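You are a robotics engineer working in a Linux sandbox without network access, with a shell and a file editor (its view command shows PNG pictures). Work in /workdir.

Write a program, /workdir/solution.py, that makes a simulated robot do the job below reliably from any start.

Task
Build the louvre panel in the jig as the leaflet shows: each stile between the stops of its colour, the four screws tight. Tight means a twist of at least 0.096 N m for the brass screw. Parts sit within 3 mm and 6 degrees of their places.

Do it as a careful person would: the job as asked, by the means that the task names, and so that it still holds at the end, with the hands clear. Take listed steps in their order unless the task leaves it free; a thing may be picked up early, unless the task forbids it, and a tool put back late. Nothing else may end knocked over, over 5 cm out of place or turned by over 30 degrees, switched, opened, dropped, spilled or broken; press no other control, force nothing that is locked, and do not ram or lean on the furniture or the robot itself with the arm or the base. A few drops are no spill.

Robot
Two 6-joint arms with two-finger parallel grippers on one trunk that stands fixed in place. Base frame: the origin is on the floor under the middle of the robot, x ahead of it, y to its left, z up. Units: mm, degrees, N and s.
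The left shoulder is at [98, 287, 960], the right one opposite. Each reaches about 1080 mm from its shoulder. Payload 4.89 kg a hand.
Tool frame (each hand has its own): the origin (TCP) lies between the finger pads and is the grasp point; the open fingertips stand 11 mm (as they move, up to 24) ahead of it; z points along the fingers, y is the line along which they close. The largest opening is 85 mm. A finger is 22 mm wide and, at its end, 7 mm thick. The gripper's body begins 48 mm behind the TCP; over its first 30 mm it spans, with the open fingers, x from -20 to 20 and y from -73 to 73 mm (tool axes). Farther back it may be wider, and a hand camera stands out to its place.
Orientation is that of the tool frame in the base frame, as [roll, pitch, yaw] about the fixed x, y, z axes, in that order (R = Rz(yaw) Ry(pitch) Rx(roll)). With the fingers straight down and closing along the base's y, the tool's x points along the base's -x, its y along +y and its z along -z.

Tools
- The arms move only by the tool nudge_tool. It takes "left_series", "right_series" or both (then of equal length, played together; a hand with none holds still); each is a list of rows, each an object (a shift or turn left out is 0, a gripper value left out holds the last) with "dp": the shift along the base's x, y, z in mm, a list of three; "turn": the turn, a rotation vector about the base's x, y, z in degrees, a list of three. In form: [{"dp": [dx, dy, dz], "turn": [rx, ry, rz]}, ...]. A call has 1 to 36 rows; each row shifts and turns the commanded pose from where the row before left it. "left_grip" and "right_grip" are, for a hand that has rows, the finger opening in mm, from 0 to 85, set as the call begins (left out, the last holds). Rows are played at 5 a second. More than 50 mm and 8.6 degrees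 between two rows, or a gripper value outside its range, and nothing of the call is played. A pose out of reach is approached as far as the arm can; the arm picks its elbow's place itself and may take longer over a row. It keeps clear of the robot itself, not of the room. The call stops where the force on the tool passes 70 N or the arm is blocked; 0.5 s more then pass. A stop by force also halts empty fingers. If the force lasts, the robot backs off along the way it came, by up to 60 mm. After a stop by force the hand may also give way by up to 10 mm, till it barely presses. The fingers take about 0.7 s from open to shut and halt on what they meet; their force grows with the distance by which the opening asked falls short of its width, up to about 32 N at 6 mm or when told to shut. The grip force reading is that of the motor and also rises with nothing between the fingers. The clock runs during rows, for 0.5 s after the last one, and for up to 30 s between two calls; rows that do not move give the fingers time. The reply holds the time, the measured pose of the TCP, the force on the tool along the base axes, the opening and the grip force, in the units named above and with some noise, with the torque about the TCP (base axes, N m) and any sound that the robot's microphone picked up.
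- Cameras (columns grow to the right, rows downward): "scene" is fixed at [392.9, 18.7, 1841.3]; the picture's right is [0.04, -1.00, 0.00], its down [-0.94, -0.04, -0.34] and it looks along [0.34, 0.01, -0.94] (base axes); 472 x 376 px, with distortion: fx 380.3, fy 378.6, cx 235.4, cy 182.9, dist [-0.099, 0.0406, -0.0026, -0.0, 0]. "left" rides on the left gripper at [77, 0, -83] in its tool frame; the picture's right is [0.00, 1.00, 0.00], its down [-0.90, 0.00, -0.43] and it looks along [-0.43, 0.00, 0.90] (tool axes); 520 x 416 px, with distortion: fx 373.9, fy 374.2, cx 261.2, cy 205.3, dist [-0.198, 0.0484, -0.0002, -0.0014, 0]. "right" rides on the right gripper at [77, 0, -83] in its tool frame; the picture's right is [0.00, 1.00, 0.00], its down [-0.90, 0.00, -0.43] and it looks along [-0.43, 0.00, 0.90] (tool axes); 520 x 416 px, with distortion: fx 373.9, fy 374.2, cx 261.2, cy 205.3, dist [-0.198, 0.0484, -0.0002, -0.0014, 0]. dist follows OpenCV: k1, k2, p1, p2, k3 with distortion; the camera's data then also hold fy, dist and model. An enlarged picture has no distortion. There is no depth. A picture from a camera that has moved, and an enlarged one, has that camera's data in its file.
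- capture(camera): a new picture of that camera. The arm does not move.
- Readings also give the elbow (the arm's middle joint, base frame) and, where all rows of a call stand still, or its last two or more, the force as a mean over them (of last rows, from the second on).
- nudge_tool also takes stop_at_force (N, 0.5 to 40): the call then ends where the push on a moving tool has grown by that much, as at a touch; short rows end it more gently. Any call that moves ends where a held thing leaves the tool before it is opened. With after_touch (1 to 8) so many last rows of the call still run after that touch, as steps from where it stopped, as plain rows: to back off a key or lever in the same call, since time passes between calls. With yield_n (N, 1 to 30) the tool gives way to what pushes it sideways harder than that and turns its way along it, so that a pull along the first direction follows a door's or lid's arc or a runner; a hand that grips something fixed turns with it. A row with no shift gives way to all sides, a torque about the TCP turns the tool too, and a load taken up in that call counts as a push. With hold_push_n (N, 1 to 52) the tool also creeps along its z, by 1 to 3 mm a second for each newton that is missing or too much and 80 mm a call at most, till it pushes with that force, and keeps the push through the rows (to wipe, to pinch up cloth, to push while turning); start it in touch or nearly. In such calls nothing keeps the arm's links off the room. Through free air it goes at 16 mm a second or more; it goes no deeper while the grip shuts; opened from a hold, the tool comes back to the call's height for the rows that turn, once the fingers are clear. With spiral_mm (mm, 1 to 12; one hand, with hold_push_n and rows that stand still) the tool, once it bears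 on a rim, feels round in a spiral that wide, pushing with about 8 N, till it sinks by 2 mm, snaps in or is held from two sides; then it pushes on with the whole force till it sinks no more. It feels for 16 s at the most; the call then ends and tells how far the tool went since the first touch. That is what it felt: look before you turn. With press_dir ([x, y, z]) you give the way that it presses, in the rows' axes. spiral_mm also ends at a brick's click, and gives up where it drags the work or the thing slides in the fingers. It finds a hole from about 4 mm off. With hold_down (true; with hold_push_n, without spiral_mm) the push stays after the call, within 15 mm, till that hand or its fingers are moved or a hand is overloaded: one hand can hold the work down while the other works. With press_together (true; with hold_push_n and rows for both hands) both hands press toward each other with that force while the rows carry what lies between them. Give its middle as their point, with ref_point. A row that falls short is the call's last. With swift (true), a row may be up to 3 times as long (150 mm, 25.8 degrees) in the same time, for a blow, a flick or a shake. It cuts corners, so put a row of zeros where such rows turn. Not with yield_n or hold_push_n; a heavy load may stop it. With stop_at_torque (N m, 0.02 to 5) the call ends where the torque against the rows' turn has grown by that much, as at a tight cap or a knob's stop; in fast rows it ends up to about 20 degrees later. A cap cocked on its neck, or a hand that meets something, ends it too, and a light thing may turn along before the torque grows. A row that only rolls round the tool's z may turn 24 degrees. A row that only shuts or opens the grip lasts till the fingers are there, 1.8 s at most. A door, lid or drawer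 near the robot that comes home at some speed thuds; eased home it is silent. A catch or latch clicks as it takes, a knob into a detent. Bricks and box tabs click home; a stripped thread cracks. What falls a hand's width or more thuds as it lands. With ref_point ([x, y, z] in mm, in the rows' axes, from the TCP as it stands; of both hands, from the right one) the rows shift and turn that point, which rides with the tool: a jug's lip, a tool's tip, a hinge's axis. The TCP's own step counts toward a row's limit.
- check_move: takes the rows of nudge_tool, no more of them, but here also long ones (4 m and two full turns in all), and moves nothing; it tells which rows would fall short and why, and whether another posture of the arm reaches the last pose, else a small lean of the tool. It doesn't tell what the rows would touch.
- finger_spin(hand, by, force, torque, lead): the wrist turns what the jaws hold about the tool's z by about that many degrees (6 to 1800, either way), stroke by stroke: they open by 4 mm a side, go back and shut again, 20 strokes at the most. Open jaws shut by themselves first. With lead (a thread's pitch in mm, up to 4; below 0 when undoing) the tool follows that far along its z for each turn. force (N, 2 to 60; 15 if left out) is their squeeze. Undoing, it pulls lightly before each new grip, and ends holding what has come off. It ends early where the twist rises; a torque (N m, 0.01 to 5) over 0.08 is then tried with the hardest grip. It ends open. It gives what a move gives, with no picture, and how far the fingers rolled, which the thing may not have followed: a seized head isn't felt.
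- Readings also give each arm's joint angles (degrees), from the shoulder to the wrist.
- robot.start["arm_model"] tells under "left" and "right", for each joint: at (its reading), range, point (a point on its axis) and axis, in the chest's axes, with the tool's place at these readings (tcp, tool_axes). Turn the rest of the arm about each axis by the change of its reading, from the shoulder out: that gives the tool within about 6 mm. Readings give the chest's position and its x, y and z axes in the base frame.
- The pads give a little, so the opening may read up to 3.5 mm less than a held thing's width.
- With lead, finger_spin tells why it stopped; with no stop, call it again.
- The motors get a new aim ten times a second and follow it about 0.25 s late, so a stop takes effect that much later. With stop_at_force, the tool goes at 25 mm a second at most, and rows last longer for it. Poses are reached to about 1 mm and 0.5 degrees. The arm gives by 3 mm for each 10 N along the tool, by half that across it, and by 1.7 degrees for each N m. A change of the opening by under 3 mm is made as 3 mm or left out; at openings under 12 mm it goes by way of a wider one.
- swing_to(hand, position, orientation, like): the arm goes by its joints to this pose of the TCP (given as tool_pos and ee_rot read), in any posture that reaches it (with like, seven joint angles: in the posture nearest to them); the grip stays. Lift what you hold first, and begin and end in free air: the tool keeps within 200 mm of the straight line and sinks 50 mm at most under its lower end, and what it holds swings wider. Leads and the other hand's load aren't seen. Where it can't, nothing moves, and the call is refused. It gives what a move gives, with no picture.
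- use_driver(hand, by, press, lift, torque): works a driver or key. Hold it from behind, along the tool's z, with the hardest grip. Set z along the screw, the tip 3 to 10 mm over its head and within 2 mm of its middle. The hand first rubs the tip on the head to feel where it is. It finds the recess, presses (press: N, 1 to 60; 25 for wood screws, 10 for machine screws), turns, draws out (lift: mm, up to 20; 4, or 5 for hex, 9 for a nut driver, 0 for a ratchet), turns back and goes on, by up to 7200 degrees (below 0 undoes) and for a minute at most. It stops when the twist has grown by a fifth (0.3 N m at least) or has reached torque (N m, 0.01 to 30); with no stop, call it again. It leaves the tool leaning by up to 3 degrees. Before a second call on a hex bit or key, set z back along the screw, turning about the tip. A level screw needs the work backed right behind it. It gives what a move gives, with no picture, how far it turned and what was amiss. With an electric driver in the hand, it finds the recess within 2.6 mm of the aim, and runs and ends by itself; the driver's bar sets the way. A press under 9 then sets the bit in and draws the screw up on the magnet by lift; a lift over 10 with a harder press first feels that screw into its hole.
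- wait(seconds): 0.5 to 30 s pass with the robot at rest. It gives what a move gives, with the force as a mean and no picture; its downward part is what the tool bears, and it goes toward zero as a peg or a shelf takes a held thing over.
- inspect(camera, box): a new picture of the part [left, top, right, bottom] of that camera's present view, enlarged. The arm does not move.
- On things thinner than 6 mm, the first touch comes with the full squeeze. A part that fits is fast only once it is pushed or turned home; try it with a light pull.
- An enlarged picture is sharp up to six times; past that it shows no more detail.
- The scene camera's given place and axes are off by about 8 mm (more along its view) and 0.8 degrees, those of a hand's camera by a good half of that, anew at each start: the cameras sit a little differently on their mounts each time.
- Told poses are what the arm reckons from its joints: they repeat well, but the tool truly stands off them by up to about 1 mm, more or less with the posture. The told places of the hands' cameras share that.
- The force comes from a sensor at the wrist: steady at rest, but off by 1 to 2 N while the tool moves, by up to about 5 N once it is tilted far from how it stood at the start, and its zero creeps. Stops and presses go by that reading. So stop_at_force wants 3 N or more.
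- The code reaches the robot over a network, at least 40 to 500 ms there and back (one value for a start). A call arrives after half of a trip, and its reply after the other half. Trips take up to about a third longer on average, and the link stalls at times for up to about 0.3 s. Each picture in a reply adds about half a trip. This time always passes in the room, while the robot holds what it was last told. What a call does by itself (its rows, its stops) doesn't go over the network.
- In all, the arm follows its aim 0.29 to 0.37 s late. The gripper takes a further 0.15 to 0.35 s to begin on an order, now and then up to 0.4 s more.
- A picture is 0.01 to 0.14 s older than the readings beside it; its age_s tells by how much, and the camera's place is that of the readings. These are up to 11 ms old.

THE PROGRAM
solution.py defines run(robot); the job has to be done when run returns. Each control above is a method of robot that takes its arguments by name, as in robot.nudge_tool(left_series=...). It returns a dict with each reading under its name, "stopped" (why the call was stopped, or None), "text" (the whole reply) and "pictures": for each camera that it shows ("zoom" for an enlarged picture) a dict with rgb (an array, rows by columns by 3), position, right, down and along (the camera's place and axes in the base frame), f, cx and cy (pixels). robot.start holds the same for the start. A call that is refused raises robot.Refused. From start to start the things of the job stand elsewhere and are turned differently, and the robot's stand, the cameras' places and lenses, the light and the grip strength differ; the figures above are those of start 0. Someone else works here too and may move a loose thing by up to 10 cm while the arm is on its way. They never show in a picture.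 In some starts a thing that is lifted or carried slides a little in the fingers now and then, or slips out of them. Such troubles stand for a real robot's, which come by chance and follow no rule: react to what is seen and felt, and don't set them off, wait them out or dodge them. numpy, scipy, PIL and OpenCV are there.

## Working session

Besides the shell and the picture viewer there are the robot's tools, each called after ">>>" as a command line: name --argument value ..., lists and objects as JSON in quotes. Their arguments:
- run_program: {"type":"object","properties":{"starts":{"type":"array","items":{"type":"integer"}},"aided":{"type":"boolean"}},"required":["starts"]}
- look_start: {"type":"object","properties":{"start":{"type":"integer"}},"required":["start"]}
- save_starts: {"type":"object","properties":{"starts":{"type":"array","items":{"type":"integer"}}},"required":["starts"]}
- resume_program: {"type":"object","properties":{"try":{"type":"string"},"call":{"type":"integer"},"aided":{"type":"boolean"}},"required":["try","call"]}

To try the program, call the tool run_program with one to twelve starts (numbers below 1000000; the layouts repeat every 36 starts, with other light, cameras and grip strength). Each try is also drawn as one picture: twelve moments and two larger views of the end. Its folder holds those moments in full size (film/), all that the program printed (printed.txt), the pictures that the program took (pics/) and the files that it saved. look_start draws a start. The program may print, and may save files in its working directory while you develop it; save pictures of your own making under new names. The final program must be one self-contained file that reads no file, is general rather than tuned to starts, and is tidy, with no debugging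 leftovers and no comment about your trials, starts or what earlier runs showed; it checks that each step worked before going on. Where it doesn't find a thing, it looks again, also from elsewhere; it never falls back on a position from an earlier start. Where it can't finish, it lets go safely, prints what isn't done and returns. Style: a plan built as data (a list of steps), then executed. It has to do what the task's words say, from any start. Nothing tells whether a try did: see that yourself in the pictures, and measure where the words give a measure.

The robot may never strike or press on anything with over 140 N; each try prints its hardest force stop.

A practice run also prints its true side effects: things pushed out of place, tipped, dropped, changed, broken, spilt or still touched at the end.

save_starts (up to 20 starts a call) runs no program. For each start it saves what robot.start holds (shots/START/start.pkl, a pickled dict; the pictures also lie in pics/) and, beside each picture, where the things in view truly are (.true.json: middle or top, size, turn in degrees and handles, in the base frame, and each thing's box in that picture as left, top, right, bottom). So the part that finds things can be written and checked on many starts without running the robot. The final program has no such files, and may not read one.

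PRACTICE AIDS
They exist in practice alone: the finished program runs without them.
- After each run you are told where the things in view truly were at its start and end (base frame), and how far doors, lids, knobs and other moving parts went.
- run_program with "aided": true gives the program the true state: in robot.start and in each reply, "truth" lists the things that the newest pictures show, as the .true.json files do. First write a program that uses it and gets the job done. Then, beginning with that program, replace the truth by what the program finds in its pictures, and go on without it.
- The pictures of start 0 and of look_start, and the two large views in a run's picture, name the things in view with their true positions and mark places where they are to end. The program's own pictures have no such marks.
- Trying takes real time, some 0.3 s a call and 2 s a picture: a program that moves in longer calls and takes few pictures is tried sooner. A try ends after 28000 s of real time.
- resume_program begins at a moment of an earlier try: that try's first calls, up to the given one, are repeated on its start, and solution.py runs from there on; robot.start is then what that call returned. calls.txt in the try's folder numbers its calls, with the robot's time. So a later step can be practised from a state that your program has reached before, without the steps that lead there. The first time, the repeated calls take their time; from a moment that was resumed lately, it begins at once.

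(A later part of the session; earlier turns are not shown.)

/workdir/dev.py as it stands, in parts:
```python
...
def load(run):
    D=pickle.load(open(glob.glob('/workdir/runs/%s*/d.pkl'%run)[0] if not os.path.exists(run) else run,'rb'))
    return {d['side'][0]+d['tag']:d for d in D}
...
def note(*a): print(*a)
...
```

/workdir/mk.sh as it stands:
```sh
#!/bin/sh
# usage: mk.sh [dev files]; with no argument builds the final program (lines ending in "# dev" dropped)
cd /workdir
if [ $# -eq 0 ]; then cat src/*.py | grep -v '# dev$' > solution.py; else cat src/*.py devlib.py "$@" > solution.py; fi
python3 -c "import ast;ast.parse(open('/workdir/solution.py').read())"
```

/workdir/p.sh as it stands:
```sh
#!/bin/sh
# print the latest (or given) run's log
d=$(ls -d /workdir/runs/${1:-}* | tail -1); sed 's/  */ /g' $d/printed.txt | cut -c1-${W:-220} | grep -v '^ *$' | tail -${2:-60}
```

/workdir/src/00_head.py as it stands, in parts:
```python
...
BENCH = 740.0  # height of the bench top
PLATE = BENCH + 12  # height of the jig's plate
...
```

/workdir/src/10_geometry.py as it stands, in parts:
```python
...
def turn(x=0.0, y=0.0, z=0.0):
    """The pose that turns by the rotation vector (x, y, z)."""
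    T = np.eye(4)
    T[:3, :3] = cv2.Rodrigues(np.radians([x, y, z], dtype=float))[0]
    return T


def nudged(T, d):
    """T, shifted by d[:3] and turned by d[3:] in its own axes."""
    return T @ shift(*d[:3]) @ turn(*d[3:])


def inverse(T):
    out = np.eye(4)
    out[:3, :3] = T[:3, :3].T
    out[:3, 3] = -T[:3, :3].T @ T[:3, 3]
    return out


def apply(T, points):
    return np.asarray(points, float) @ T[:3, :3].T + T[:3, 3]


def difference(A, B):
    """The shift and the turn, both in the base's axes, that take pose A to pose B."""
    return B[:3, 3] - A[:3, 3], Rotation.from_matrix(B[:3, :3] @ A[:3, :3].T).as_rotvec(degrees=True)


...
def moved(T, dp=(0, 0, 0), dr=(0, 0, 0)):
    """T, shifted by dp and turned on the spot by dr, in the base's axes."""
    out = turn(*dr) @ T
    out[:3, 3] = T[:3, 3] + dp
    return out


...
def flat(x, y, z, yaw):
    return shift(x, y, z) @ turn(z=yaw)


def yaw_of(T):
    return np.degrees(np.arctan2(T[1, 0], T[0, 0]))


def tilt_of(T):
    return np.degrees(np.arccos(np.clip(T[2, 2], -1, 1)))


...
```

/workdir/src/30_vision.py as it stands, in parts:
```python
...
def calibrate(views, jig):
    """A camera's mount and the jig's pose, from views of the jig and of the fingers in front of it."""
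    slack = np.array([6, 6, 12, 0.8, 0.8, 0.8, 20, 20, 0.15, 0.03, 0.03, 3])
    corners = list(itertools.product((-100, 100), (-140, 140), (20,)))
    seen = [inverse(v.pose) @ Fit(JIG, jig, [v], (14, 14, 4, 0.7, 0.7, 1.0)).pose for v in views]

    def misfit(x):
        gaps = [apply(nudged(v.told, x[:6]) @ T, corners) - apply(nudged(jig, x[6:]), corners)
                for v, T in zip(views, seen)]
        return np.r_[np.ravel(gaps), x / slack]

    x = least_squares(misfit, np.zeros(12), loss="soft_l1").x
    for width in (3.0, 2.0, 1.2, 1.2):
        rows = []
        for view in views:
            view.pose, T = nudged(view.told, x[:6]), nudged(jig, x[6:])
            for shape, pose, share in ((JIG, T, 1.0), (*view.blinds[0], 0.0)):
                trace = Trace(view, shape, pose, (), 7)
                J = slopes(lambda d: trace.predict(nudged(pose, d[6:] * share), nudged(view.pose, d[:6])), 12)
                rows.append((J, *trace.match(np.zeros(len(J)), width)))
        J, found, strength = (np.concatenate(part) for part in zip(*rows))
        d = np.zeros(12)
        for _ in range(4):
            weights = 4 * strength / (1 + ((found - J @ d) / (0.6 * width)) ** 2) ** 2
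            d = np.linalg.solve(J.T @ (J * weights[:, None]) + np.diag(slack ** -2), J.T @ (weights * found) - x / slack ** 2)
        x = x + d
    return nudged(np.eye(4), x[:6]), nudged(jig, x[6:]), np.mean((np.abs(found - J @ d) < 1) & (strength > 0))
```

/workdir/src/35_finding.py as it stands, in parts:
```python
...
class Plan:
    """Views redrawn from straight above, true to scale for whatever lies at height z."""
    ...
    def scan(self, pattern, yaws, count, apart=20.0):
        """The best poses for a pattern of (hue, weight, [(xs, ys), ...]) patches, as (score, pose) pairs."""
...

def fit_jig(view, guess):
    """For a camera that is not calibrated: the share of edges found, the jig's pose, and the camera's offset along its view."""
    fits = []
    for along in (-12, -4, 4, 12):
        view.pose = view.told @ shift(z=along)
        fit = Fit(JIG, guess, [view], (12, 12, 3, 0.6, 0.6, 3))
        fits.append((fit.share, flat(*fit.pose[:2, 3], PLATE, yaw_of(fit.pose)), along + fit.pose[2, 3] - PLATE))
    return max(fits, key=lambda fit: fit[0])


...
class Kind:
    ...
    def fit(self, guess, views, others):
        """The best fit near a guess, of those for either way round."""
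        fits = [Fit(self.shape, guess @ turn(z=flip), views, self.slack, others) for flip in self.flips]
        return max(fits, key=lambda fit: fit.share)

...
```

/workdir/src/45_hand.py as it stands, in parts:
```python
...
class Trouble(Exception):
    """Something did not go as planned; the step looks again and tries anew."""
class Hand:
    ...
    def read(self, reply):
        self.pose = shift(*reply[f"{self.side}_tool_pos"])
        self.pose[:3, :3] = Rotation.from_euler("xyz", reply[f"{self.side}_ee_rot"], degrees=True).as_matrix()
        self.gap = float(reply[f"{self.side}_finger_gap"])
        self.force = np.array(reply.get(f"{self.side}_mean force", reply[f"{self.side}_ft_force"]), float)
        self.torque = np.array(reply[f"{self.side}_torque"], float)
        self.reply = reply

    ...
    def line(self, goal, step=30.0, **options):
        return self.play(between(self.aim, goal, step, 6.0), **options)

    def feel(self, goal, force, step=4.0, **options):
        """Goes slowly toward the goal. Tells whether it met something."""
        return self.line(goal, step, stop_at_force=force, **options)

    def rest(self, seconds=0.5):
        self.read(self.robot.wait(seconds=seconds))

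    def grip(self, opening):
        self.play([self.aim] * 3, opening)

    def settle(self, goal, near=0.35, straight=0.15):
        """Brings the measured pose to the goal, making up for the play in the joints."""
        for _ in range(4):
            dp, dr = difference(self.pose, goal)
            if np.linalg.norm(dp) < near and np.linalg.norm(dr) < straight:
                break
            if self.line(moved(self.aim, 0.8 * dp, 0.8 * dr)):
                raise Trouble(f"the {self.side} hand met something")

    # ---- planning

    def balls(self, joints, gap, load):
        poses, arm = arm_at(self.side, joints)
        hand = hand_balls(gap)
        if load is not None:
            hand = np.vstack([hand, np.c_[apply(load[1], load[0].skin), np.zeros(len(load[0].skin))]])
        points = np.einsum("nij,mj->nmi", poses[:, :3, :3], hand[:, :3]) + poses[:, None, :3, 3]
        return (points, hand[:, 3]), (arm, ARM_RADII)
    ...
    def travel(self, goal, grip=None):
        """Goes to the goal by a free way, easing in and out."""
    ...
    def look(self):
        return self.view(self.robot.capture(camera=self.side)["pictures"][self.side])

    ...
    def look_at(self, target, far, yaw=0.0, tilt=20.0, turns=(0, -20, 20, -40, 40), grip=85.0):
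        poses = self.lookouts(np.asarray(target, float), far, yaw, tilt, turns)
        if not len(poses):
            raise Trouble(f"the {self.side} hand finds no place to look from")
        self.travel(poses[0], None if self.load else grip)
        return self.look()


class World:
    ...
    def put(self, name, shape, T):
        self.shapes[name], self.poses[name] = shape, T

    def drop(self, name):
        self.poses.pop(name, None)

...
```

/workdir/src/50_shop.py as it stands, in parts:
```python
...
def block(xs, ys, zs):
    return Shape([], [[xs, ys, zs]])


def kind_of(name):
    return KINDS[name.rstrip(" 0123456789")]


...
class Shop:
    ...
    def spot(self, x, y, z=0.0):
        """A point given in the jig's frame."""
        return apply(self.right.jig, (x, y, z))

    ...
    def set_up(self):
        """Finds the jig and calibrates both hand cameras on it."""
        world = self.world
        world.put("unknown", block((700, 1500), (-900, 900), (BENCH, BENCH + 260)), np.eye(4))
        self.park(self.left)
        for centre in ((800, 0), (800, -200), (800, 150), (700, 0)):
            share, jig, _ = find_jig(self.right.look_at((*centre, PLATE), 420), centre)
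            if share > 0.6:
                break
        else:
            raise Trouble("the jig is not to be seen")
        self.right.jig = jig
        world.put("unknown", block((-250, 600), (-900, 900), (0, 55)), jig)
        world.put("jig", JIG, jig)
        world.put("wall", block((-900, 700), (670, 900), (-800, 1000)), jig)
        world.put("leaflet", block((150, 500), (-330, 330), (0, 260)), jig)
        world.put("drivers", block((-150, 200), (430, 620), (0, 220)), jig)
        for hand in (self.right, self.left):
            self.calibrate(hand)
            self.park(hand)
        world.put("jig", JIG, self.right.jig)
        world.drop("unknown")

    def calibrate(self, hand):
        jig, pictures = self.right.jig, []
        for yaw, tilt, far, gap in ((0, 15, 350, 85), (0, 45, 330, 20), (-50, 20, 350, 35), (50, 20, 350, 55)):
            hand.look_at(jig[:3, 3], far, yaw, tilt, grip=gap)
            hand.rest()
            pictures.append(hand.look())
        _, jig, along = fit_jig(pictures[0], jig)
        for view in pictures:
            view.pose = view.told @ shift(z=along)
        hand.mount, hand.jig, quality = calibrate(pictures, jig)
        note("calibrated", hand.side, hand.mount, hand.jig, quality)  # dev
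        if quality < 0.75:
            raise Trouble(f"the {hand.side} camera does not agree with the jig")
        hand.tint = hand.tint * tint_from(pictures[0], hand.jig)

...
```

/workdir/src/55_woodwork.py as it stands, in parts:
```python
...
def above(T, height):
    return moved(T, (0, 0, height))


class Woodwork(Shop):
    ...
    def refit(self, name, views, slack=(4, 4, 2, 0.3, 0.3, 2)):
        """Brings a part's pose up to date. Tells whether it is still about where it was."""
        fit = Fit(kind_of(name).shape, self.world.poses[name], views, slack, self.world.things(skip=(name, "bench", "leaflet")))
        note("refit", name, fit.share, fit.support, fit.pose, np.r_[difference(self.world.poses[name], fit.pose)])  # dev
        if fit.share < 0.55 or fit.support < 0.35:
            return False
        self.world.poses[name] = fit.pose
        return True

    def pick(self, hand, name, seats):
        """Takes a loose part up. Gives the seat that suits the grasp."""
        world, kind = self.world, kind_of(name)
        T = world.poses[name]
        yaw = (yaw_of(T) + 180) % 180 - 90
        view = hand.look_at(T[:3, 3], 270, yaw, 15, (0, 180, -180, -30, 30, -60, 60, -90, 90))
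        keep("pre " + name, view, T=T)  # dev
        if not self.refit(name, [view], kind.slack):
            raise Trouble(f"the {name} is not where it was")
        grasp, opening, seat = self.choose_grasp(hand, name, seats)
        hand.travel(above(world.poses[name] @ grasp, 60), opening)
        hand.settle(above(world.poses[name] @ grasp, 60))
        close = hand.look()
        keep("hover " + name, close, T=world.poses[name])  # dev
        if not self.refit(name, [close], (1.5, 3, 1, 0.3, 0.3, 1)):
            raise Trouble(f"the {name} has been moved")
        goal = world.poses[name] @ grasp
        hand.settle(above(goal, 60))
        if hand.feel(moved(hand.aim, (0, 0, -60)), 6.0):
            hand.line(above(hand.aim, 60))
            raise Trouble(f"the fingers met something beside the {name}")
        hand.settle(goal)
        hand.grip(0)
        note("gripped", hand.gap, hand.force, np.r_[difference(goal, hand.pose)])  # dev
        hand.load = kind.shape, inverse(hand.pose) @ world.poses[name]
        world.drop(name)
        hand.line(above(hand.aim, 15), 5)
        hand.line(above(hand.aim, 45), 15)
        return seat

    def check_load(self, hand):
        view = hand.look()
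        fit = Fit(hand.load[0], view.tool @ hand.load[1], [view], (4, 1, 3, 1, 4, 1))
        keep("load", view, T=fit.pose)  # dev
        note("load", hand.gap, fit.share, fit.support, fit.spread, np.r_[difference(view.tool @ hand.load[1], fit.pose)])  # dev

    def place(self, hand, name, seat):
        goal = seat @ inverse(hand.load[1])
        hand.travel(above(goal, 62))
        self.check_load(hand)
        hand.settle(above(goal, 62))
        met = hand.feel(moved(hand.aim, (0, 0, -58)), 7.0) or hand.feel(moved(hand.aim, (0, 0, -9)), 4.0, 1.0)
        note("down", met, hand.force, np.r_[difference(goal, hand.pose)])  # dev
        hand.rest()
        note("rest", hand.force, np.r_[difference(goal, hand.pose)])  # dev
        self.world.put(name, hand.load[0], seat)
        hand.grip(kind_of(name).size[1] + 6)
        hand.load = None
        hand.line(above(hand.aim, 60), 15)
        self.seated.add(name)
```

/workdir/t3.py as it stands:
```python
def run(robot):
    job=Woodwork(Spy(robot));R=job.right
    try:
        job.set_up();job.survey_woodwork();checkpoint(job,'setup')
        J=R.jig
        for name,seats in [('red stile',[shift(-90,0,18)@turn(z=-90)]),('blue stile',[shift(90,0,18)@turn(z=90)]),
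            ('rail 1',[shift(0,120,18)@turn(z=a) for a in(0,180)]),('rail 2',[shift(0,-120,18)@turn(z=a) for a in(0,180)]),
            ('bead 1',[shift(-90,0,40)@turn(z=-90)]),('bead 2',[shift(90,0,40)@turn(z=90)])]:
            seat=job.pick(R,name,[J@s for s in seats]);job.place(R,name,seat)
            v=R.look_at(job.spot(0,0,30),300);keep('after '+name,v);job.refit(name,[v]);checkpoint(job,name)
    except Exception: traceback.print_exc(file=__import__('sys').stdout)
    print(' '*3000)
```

View /workdir/pics/s.png

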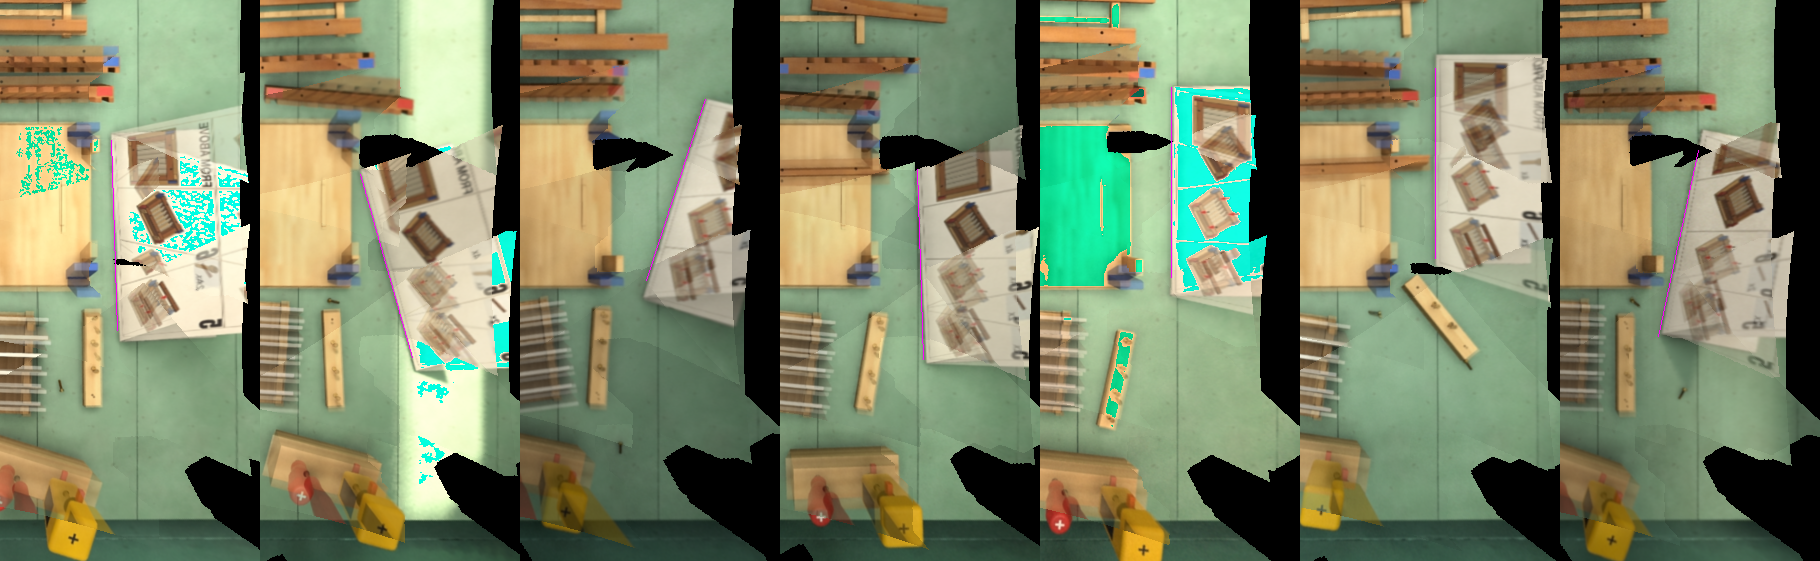

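```bash
cd /workdir && python3 - <<'E'
s=open('src/45_hand.py').read()
a=s.index('    def settle');b=s.index('    # ---- planning')
s=s[:a]+'''    def settle(self, goal):
        """The arm takes aims in steps of 1 mm and 0.5 degrees. Goes to the step nearest to the goal."""
        for _ in range(3):
            dp, dr = difference(self.pose, goal)
            dp, dr = np.round(dp) * (np.abs(dp) > 0.62), np.round(2 * dr) / 2 * (np.abs(dr) > 0.32)
            if not dp.any() and not dr.any():
                break
            if self.line(moved(self.aim, dp, dr), 10):
                raise Trouble(f"the {self.side} hand met something")

    def slide(self, dp, force, step=4.0):
        """Goes slowly by whole millimetres. Tells whether it met something."""
        return self.feel(moved(self.aim, np.round(dp)), force, step)

'''+s[b:]
open('src/45_hand.py','w').write(s)

s=open('src/50_shop.py').read()
s=s.replace('''        for yaw, tilt, far, gap in ((0, 15, 350, 85), (0, 45, 330, 20), (-50, 20, 350, 35), (50, 20, 350, 55)):
            hand.look_at(jig[:3, 3], far, yaw, tilt, grip=gap)
            hand.rest()
            pictures.append(hand.look())
''','''        for x, y, yaw, far, gap in ((0, 0, 0, 350, 85), (-20, 110, -60, 260, 35), (-20, -110, -60, 260, 55),
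                                    (-20, -110, 60, 260, 20), (-20, 110, 60, 260, 45)):
            pictures.append(hand.look_at(apply(jig, (x, y, 10)), far, yaw, grip=gap))
''')
s=s.replace('''        world.drop("unknown")
''','''        world.drop("unknown")
        views = [self.left.look_at(self.spot(120, 250), 400), self.right.look_at(self.spot(120, -130), 400)]
        (score, foot), = Plan(views, BENCH, self.spot(250, 0), (200, 450)).scan(LEAFLET_FOOT, range(-40, 41, 2), 1)
        note("leaflet", score, foot)  # dev
        if score > 0.6:
            world.put("leaflet", block((-3, 150), (-235, 235), (0, 335)), foot @ turn(y=35))
''')
open('src/50_shop.py','w').write(s)
s=open('src/35_finding.py').read()
s=s.replace('''

def fit_jig''','''LEAFLET_FOOT = [("white", 1, [((3, 14), (-190, 190))]), ("white", -1, [((-14, -3), (-190, 190))])]


def fit_jig''',1)
open('src/35_finding.py','w').write(s)
s=open('src/45_hand.py').read()
s=s.replace('''        self.travel(poses[0], None if self.load else grip)
''','''        self.travel(poses[0], None if self.load else grip)
        self.rest()
''')
open('src/45_hand.py','w').write(s)
s=open('src/30_vision.py').read()
s=s.replace("return nudged(np.eye(4), x[:6]), nudged(jig, x[6:]), np.mean((np.abs(found - J @ d) < 1) & (strength > 0))",
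"""T = nudged(jig, x[6:])
    quality = np.mean((np.abs(found - J @ d) < 1) & (strength > 0))
    return nudged(np.eye(4), x[:6]), flat(*T[:2, 3], PLATE, yaw_of(T)), quality""")
s=s.replace("20, 20, 0.15, 0.03, 0.03, 3","20, 20, 0.1, 0.03, 0.03, 3")
open('src/30_vision.py','w').write(s)

s=open('src/55_woodwork.py').read()
s=s.replace('''        self.world.poses[name] = fit.pose
        return True
''','''        self.world.poses[name] = self.rested(name, fit.pose)
        return True

    def rested(self, name, T):
        """The pose, laid level on the bench or on the plate if it is that near to either."""
        for floor in (BENCH, PLATE):
            z = floor + kind_of(name).size[2] / 2
            if abs(T[2, 3] - z) < 2.0 and tilt_of(T) < 1.0 and kind_of(name).size[2] > 12:
                return flat(*T[:2, 3], z, yaw_of(T))
        return T
''')
s=s.replace('''        hand.travel(above(world.poses[name] @ grasp, 60), opening)
        hand.settle(above(world.poses[name] @ grasp, 60))
''','''        hand.travel(above(world.poses[name] @ grasp, 60), opening)
        hand.rest()
''')
s=s.replace('''        if hand.feel(moved(hand.aim, (0, 0, -60)), 6.0):''','''        if hand.slide((0, 0, -60), 6.0):''')
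s=s.replace('''        hand.settle(goal)
        hand.grip(0)''','''        hand.grip(0)''')
a=s.index('    def place(')
s=s[:a]+'''    def lower(self, hand, goal, shifts):
        """Lowers the load to the goal, and shifts it a little wherever it is held up."""
        for dp in (None, *shifts):
            if dp is not None:
                hand.line(above(hand.aim, 3), 3)
                hand.settle(moved(goal, (*dp[:2], hand.pose[2, 3] - goal[2, 3])))
            for _ in range(2):
                short = hand.pose[2, 3] - goal[2, 3]
                met = short > 7 and hand.slide((0, 0, 5 - short), 6.0, 3.0)
                met = met or hand.slide((0, 0, goal[2, 3] - 4 - hand.pose[2, 3]), 6.0, 1.0)
                note("down", dp, met, hand.force, hand.torque, np.r_[difference(goal, hand.pose)])  # dev
                if hand.pose[2, 3] - goal[2, 3] < 1.6:
                    return True
        return False

    def place(self, hand, name, seat):
        goal = seat @ inverse(hand.load[1])
        hand.travel(above(goal, 62))
        self.check_load(hand)
        hand.settle(above(goal, 62))
        along, out = seat[:3, 0], -seat[:3, 1]
        self.lower(hand, goal, [out, -out, 1.5 * along, -1.5 * along, 2 * out])
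        if "stile" in name:
            hand.line(above(hand.aim, 1))
            met = hand.slide(3 * out, 4.0, 0.5)
            note("out", met, hand.force, np.r_[difference(goal, hand.pose)])  # dev
        self.world.put(name, hand.load[0], hand.pose @ hand.load[1])
        hand.grip(kind_of(name).size[1] + 6)
        hand.load = None
        hand.line(above(hand.aim, 60), 15)
        self.seated.add(name)
'''
open('src/55_woodwork.py','w').write(s)
E
./mk.sh t3.py
```

```text
(no output)
```

>>> run_program --starts '[0]' --aided true

```text
start 0: the program ran to its end; ended at 399 s after 198 calls; force stops 0; side effects: none; picture: runs/016_start0/film.png
truly, at the start (base frame, mm): red-tipped stile middle [796.0, -178.0, 758.0], turned -1.0 degrees; louvre rail middle [849.0, -435.0, 758.0], turned -84.0 degrees; cover bead middle [757.0, -305.0, 754.0], turned 0.0 degrees; blue-tipped stile middle [808.0, -233.0, 758.0], turned -180.0 degrees; louvre rail middle [729.0, -519.0, 758.0], turned 80.0 degrees; cover bead middle [758.0, -367.0, 754.0], turned 0.0 degrees; louvre slat middle [724.0, 445.0, 767.0], turned -90.0 degrees; louvre slat middle [725.0, 413.0, 767.0], turned -90.0 degrees; louvre slat middle [726.0, 381.0, 767.0], turned -90.0 degrees; louvre slat middle [727.0, 349.0, 767.0], turned -90.0 degrees; louvre slat middle [728.0, 317.0, 767.0], turned -90.0 degrees; louvre slat middle [729.0, 285.0, 767.0], turned -90.0 degrees; brass screw middle [849.0, 411.0, 743.0], turned -167.0 degrees; brass screw middle [909.0, 381.0, 756.0], turned -91.0 degrees; brass screw middle [908.0, 331.0, 756.0], turned -91.0 degrees; brass screw middle [907.0, 281.0, 756.0], turned -91.0 degrees
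truly, at the end (base frame, mm): red-tipped stile middle [688.0, 50.0, 770.0], turned -90.0 degrees; louvre rail middle [778.0, -70.0, 770.0], turned -90.0 degrees; cover bead middle [868.0, 50.0, 792.0], turned 90.0 degrees; blue-tipped stile middle [868.0, 50.0, 770.0], turned -90.0 degrees; louvre rail middle [778.0, 170.0, 770.0], turned -90.0 degrees; cover bead middle [688.0, 52.0, 792.0], turned -90.0 degrees; louvre slat middle [724.0, 445.0, 767.0], turned -90.0 degrees; louvre slat middle [725.0, 413.0, 767.0], turned -90.0 degrees; louvre slat middle [726.0, 381.0, 767.0], turned -90.0 degrees; louvre slat middle [727.0, 349.0, 767.0], turned -90.0 degrees; louvre slat middle [728.0, 317.0, 767.0], turned -90.0 degrees; louvre slat middle [729.0, 285.0, 767.0], turned -90.0 degrees; brass screw middle [849.0, 411.0, 743.0], turned -167.0 degrees; brass screw middle [909.0, 381.0, 756.0], turned -91.0 degrees; brass screw middle [908.0, 331.0, 756.0], turned -91.0 degrees; brass screw middle [907.0, 281.0, 756.0], turned -91.0 degrees
```

```bash
cd /workdir && ./p.sh "" 90 | grep -v -E 'found|CHECK'
```

```text
[19 31] calibrated right <[ -3.2 2.5 -12.9] r[ 0. 0.1 -0. ]> <[779.2 50.6 752. ] r[ 0. 0. -0.1]> 0.96
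[35 62] calibrated left <[ 1.5 -2.3 4.6] r[-0.2 -0. 0.2]> <[777.8 49.9 752. ] r[ 0. 0. -0.]> 0.90
[42 77] leaflet 0.99 <[960. 132.8 740. ] r[ 0. 0. -2.]>
[55 102] refit red stile 0.89 0.79 <[ 797.2 -176.9 758.8] r[ 0.3 -0.2 -0.7]> [ 0.07 -0.38 0.83 0.19 0.03 -0.02]
[55 102] grasp red stile 0.00 <[-0. 0. 16.7] r[180. 0. 180.]> 40.00
[58 108] refit red stile 0.96 0.72 <[ 797. -177.8 758.8] r[ 0. -0.1 -0.7]> [-0.13 -0.95 0.79 -0. -0.09 -0.04]
[61 116] gripped 29.90 [ 0.07 0.8 -0.25] [ 1.05 0.14 -0.1 -0.1 0.1 0.1 ]
[65 124] load 29.90 0.94 0.62 [0.33 0.28 0.62 0.93 0.67 0.1 ] [ 0.04 0.16 0.9 0.02 -0.01 0.16]
[68 132] down None True [-1.1 0.4 -2.1] [-0.11 0.05 -0.06] [ 0.19 -0.3 1.4 -0.1 0.3 0.06]
[70 136] out True [ 1.4 0.2 -1.4] [-0.91 -0.7 3.2 0. 0.1 -0.15]
[75 145] refit red stile 0.83 0.68 <[689.2 51.1 771.4] r[ -0.1 0. -90.2]> [ 0.98 1.11 -1.77 0.03 -0. 0.03]
[79 152] refit blue stile 0.82 0.78 <[ 808.2 -232.9 759.2] r[ 0.1 -0.1 0. ]> [-0.26 -1.15 1.28 0.01 -0.02 -0.06]
[79 152] grasp blue stile 2.00 <[-4.3 0. 18.8] r[180. 16. 180.]> 40.00
[82 158] refit blue stile 0.96 0.91 <[ 808. -233.8 758.9] r[-0. -0.2 0. ]> [-0.21 -0.86 0.88 -0. -0.18 0.01]
[86 167] gripped 29.90 [ 0.16 0.47 -0.29] [ 0.1 -0.44 0.38 0.1 0. 0.31]
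[90 174] load 29.90 1.00 1.00 [0.26 0.25 0.22 0.88 0.14 0.06] [ 0.51 -0.46 1.14 0.2 0.06 0.29]
[92 183] down None True [-1.5 1. -0.8] [-0.06 -0.12 -0.01] [-0.1 -0.45 0.2 0.2 -0.1 -0.15]
[94 186] out True [-2.6 0.9 -1.8] [-0.3 -0.15 0.9 0.2 0. -0.12]
[99 195] refit blue stile 0.97 0.95 <[869.6 50.6 770.8] r[-0.1 -0.2 90. ]> [ 0.75 0.18 -0.11 0.04 -0.08 0.21]
[103 202] refit rail 1 0.96 0.62 <[ 731.3 -518. 756.5] r[ 0. 0. 170.5]> [0.71 1. 0.14 0.1 0. 0.21]
[103 202] grasp rail 1 1.00 <[-2.2 0. 18. ] r[180. -8. -0.]> 40.00
[106 208] refit rail 1 0.85 0.73 <[ 730.5 -519.6 758.2] r[ -0. 0.1 170.5]> [-0.76 -1.53 0.2 -0.01 -0.06 -0.02]
[109 216] gripped 29.90 [-1.06 0.78 0.59] [-0.54 0.74 0.3 0.18 -0.13 -0.01]
[113 226] load 29.90 0.91 0.89 [0.29 0.29 0.78 0.96 0.96 0.15] [ 0.46 -0.51 0.61 0.18 0.13 0.02]
[116 233] down None True [ 0.2 -1. 0.3] [-0.01 0.05 0.02] [ 0.75 0.97 33.4 0.1 -0.8 -0.14]
[117 234] down None True [ 0. 0.6 -1.4] [-0.1 0. -0.03] [ 0.55 0.87 32.5 0.2 -0.7 -0.13]
[123 245] down [-0. -1. -0.] True [-0.9 0. 1.2] [ 0. -0.13 0. ] [-0.65 -0.53 -0.1 -0.1 0. -0.07]
[128 256] refit rail 1 0.97 0.75 <[780.1 170.7 770.2] r[-0.1 -0. -0. ]> [ 1.46 0.74 0.3 0.01 -0. 0.08]
[132 263] refit rail 2 1.00 1.00 <[ 850.3 -435.2 757.3] r[ 0. -0. 5.8]> [-0.57 -0.49 -0.18 0.08 0.02 -0.05]
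[132 263] grasp rail 2 0.00 <[-0. 0. 16.7] r[180. 0. 180.]> 40.00
[135 269] refit rail 2 0.92 0.50 <[ 849.8 -435.4 758. ] r[-0. -0.1 5.7]> [-0.5 -0.11 -0.03 0.01 -0.09 -0.06]
[138 277] gripped 29.90 [-0.5 0.88 0.12] [-0.02 0.36 0.5 0.22 -0.18 -0.24]
[142 284] load 29.90 1.00 1.00 [0.13 0.23 0.48 0.81 0.42 0.1 ] [-0. 0.35 0.91 0.1 -0.28 0.19]
[143 288] down None True [-0.3 -0.6 -0.6] [-0.04 -0.06 0.07] [ 0.04 -0.93 29.7 0.3 0.1 -0.11]
[144 289] down None True [ 0.3 0.8 -1.9] [-0.12 0.01 -0.02] [ 0.24 -1.13 28.8 0.3 0.1 -0.11]
[146 292] down [-0. -1. -0.] True [-0.7 0.6 -1.7] [-0.1 0. -0.01] [ 0.44 -1.03 28.8 0.3 0.2 -0.11]
[148 297] down [-0. -1. -0.] True [-0.4 0.6 0.9] [-0.11 -0.09 -0.02] [ 0.14 -0.93 -0.3 0.2 0.5 -0.11]
[153 304] refit rail 2 0.94 0.61 <[779.6 -69.7 768.8] r[ 0.2 0.5 -0.4]> [ 0.53 0.64 -0.93 0.05 -0.01 -0.21]
[157 311] refit bead 1 0.77 0.75 <[ 758.4 -366.3 754.8] r[ 0.1 -0.2 0.3]> [-0.86 -0.56 0.67 0.1 -0.03 0.02]
[157 311] grasp bead 1 0.00 <[-0. 0. 20.6] r[180. 0. 180.]> 40.00
[160 317] refit bead 1 0.98 0.97 <[ 758.6 -366.8 754.6] r[ 0.1 -0.2 0.3]> [ 0.2 -0.45 -0.15 -0. -0.03 -0. ]
[164 326] gripped 29.90 [-0.01 0.75 -0.31] [ 0.6 0.39 0.06 -0.18 -0.11 0.06]
[168 334] load 29.90 0.98 0.98 [0.19 0.08 0.38 0.98 0.32 0.07] [0.29 0.34 0.66 0.06 0.05 0.03]
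[172 344] down None True [-0.3 -0.7 1.1] [ 0.24 -0.05 -0.02] [-0.24 0.65 0.54 0.01 0.22 -0.1 ]
[177 353] refit bead 1 0.99 0.99 <[689.3 52.7 792.5] r[ -0.2 0. -90. ]> [ 0.42 1.43 -0.04 0.04 0. 0.14]
[181 360] refit bead 2 0.77 0.74 <[ 757.9 -304.3 754.8] r[ 0. -0.3 0.4]> [-0.79 -0.51 0.02 0.06 -0.15 0.04]
[181 360] grasp bead 2 2.00 <[-4.3 0. 22.7] r[180. 16. 180.]> 40.00
[184 366] refit bead 2 0.98 0.97 <[ 757.6 -304.6 754.7] r[ 0. -0.2 0.4]> [-0.33 -0.28 -0.16 -0. 0.03 -0. ]
[186 373] gripped 29.90 [ 0.95 0.13 -0.45] [-0.18 -0.16 -0.15 0.05 -0.28 0.27]
[190 380] load 29.90 1.00 1.00 [0.25 0.07 0.28 0.91 0.14 0.05] [ 0.26 -0.06 0.6 0.02 0.03 0.03]
[192 388] down None True [-0.2 0.9 -1.2] [ 0.06 -0.05 0.01] [-0.12 -0.87 0.84 0.12 0.24 -0.13]
[197 397] refit bead 2 0.81 0.74 <[868.9 50.9 792.8] r[ 0.2 -0.1 89.8]> [-0.07 1.19 -0.01 0.01 0.01 0. ]
```

```bash
cd /workdir && ls && wc -l src/*.py && cat mk.sh p.sh
```

```text
ba.py
base.py
c1.pkl
c1.py
c2.py
c3.py
c4.py
c5.py
cal.pkl
cal1.py
dev.py
devlib.py
f1.py
f2.py
f3.py
f4.py
m0.pkl
m1.py
m2.py
mk.sh
p.sh
pics
runs
sheet.py
shots
solution.py
src
start0
t1.py
t2.py
t3.py
t4.py
th0.pkl
v1.py
v2.py
v3.py
   13 src/00_head.py
   75 src/10_geometry.py
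  144 src/20_shapes.py
  233 src/30_vision.py
  149 src/35_finding.py
   90 src/40_arms.py
  206 src/45_hand.py
   86 src/50_shop.py
  124 src/55_woodwork.py
 1120 total
#!/bin/sh
# usage: mk.sh [dev files]; with no argument builds the final program (lines ending in "# dev" dropped)
cd /workdir
if [ $# -eq 0 ]; then cat src/*.py | grep -v '# dev$' > solution.py; else cat src/*.py devlib.py "$@" > solution.py; fi
python3 -c "import ast;ast.parse(open('/workdir/solution.py').read())"
#!/bin/sh
# print the latest (or given) run's log
d=$(ls -d /workdir/runs/${1:-}* | tail -1); sed 's/  */ /g' $d/printed.txt | cut -c1-${W:-220} | grep -v '^ *$' | tail -${2:-60}
```

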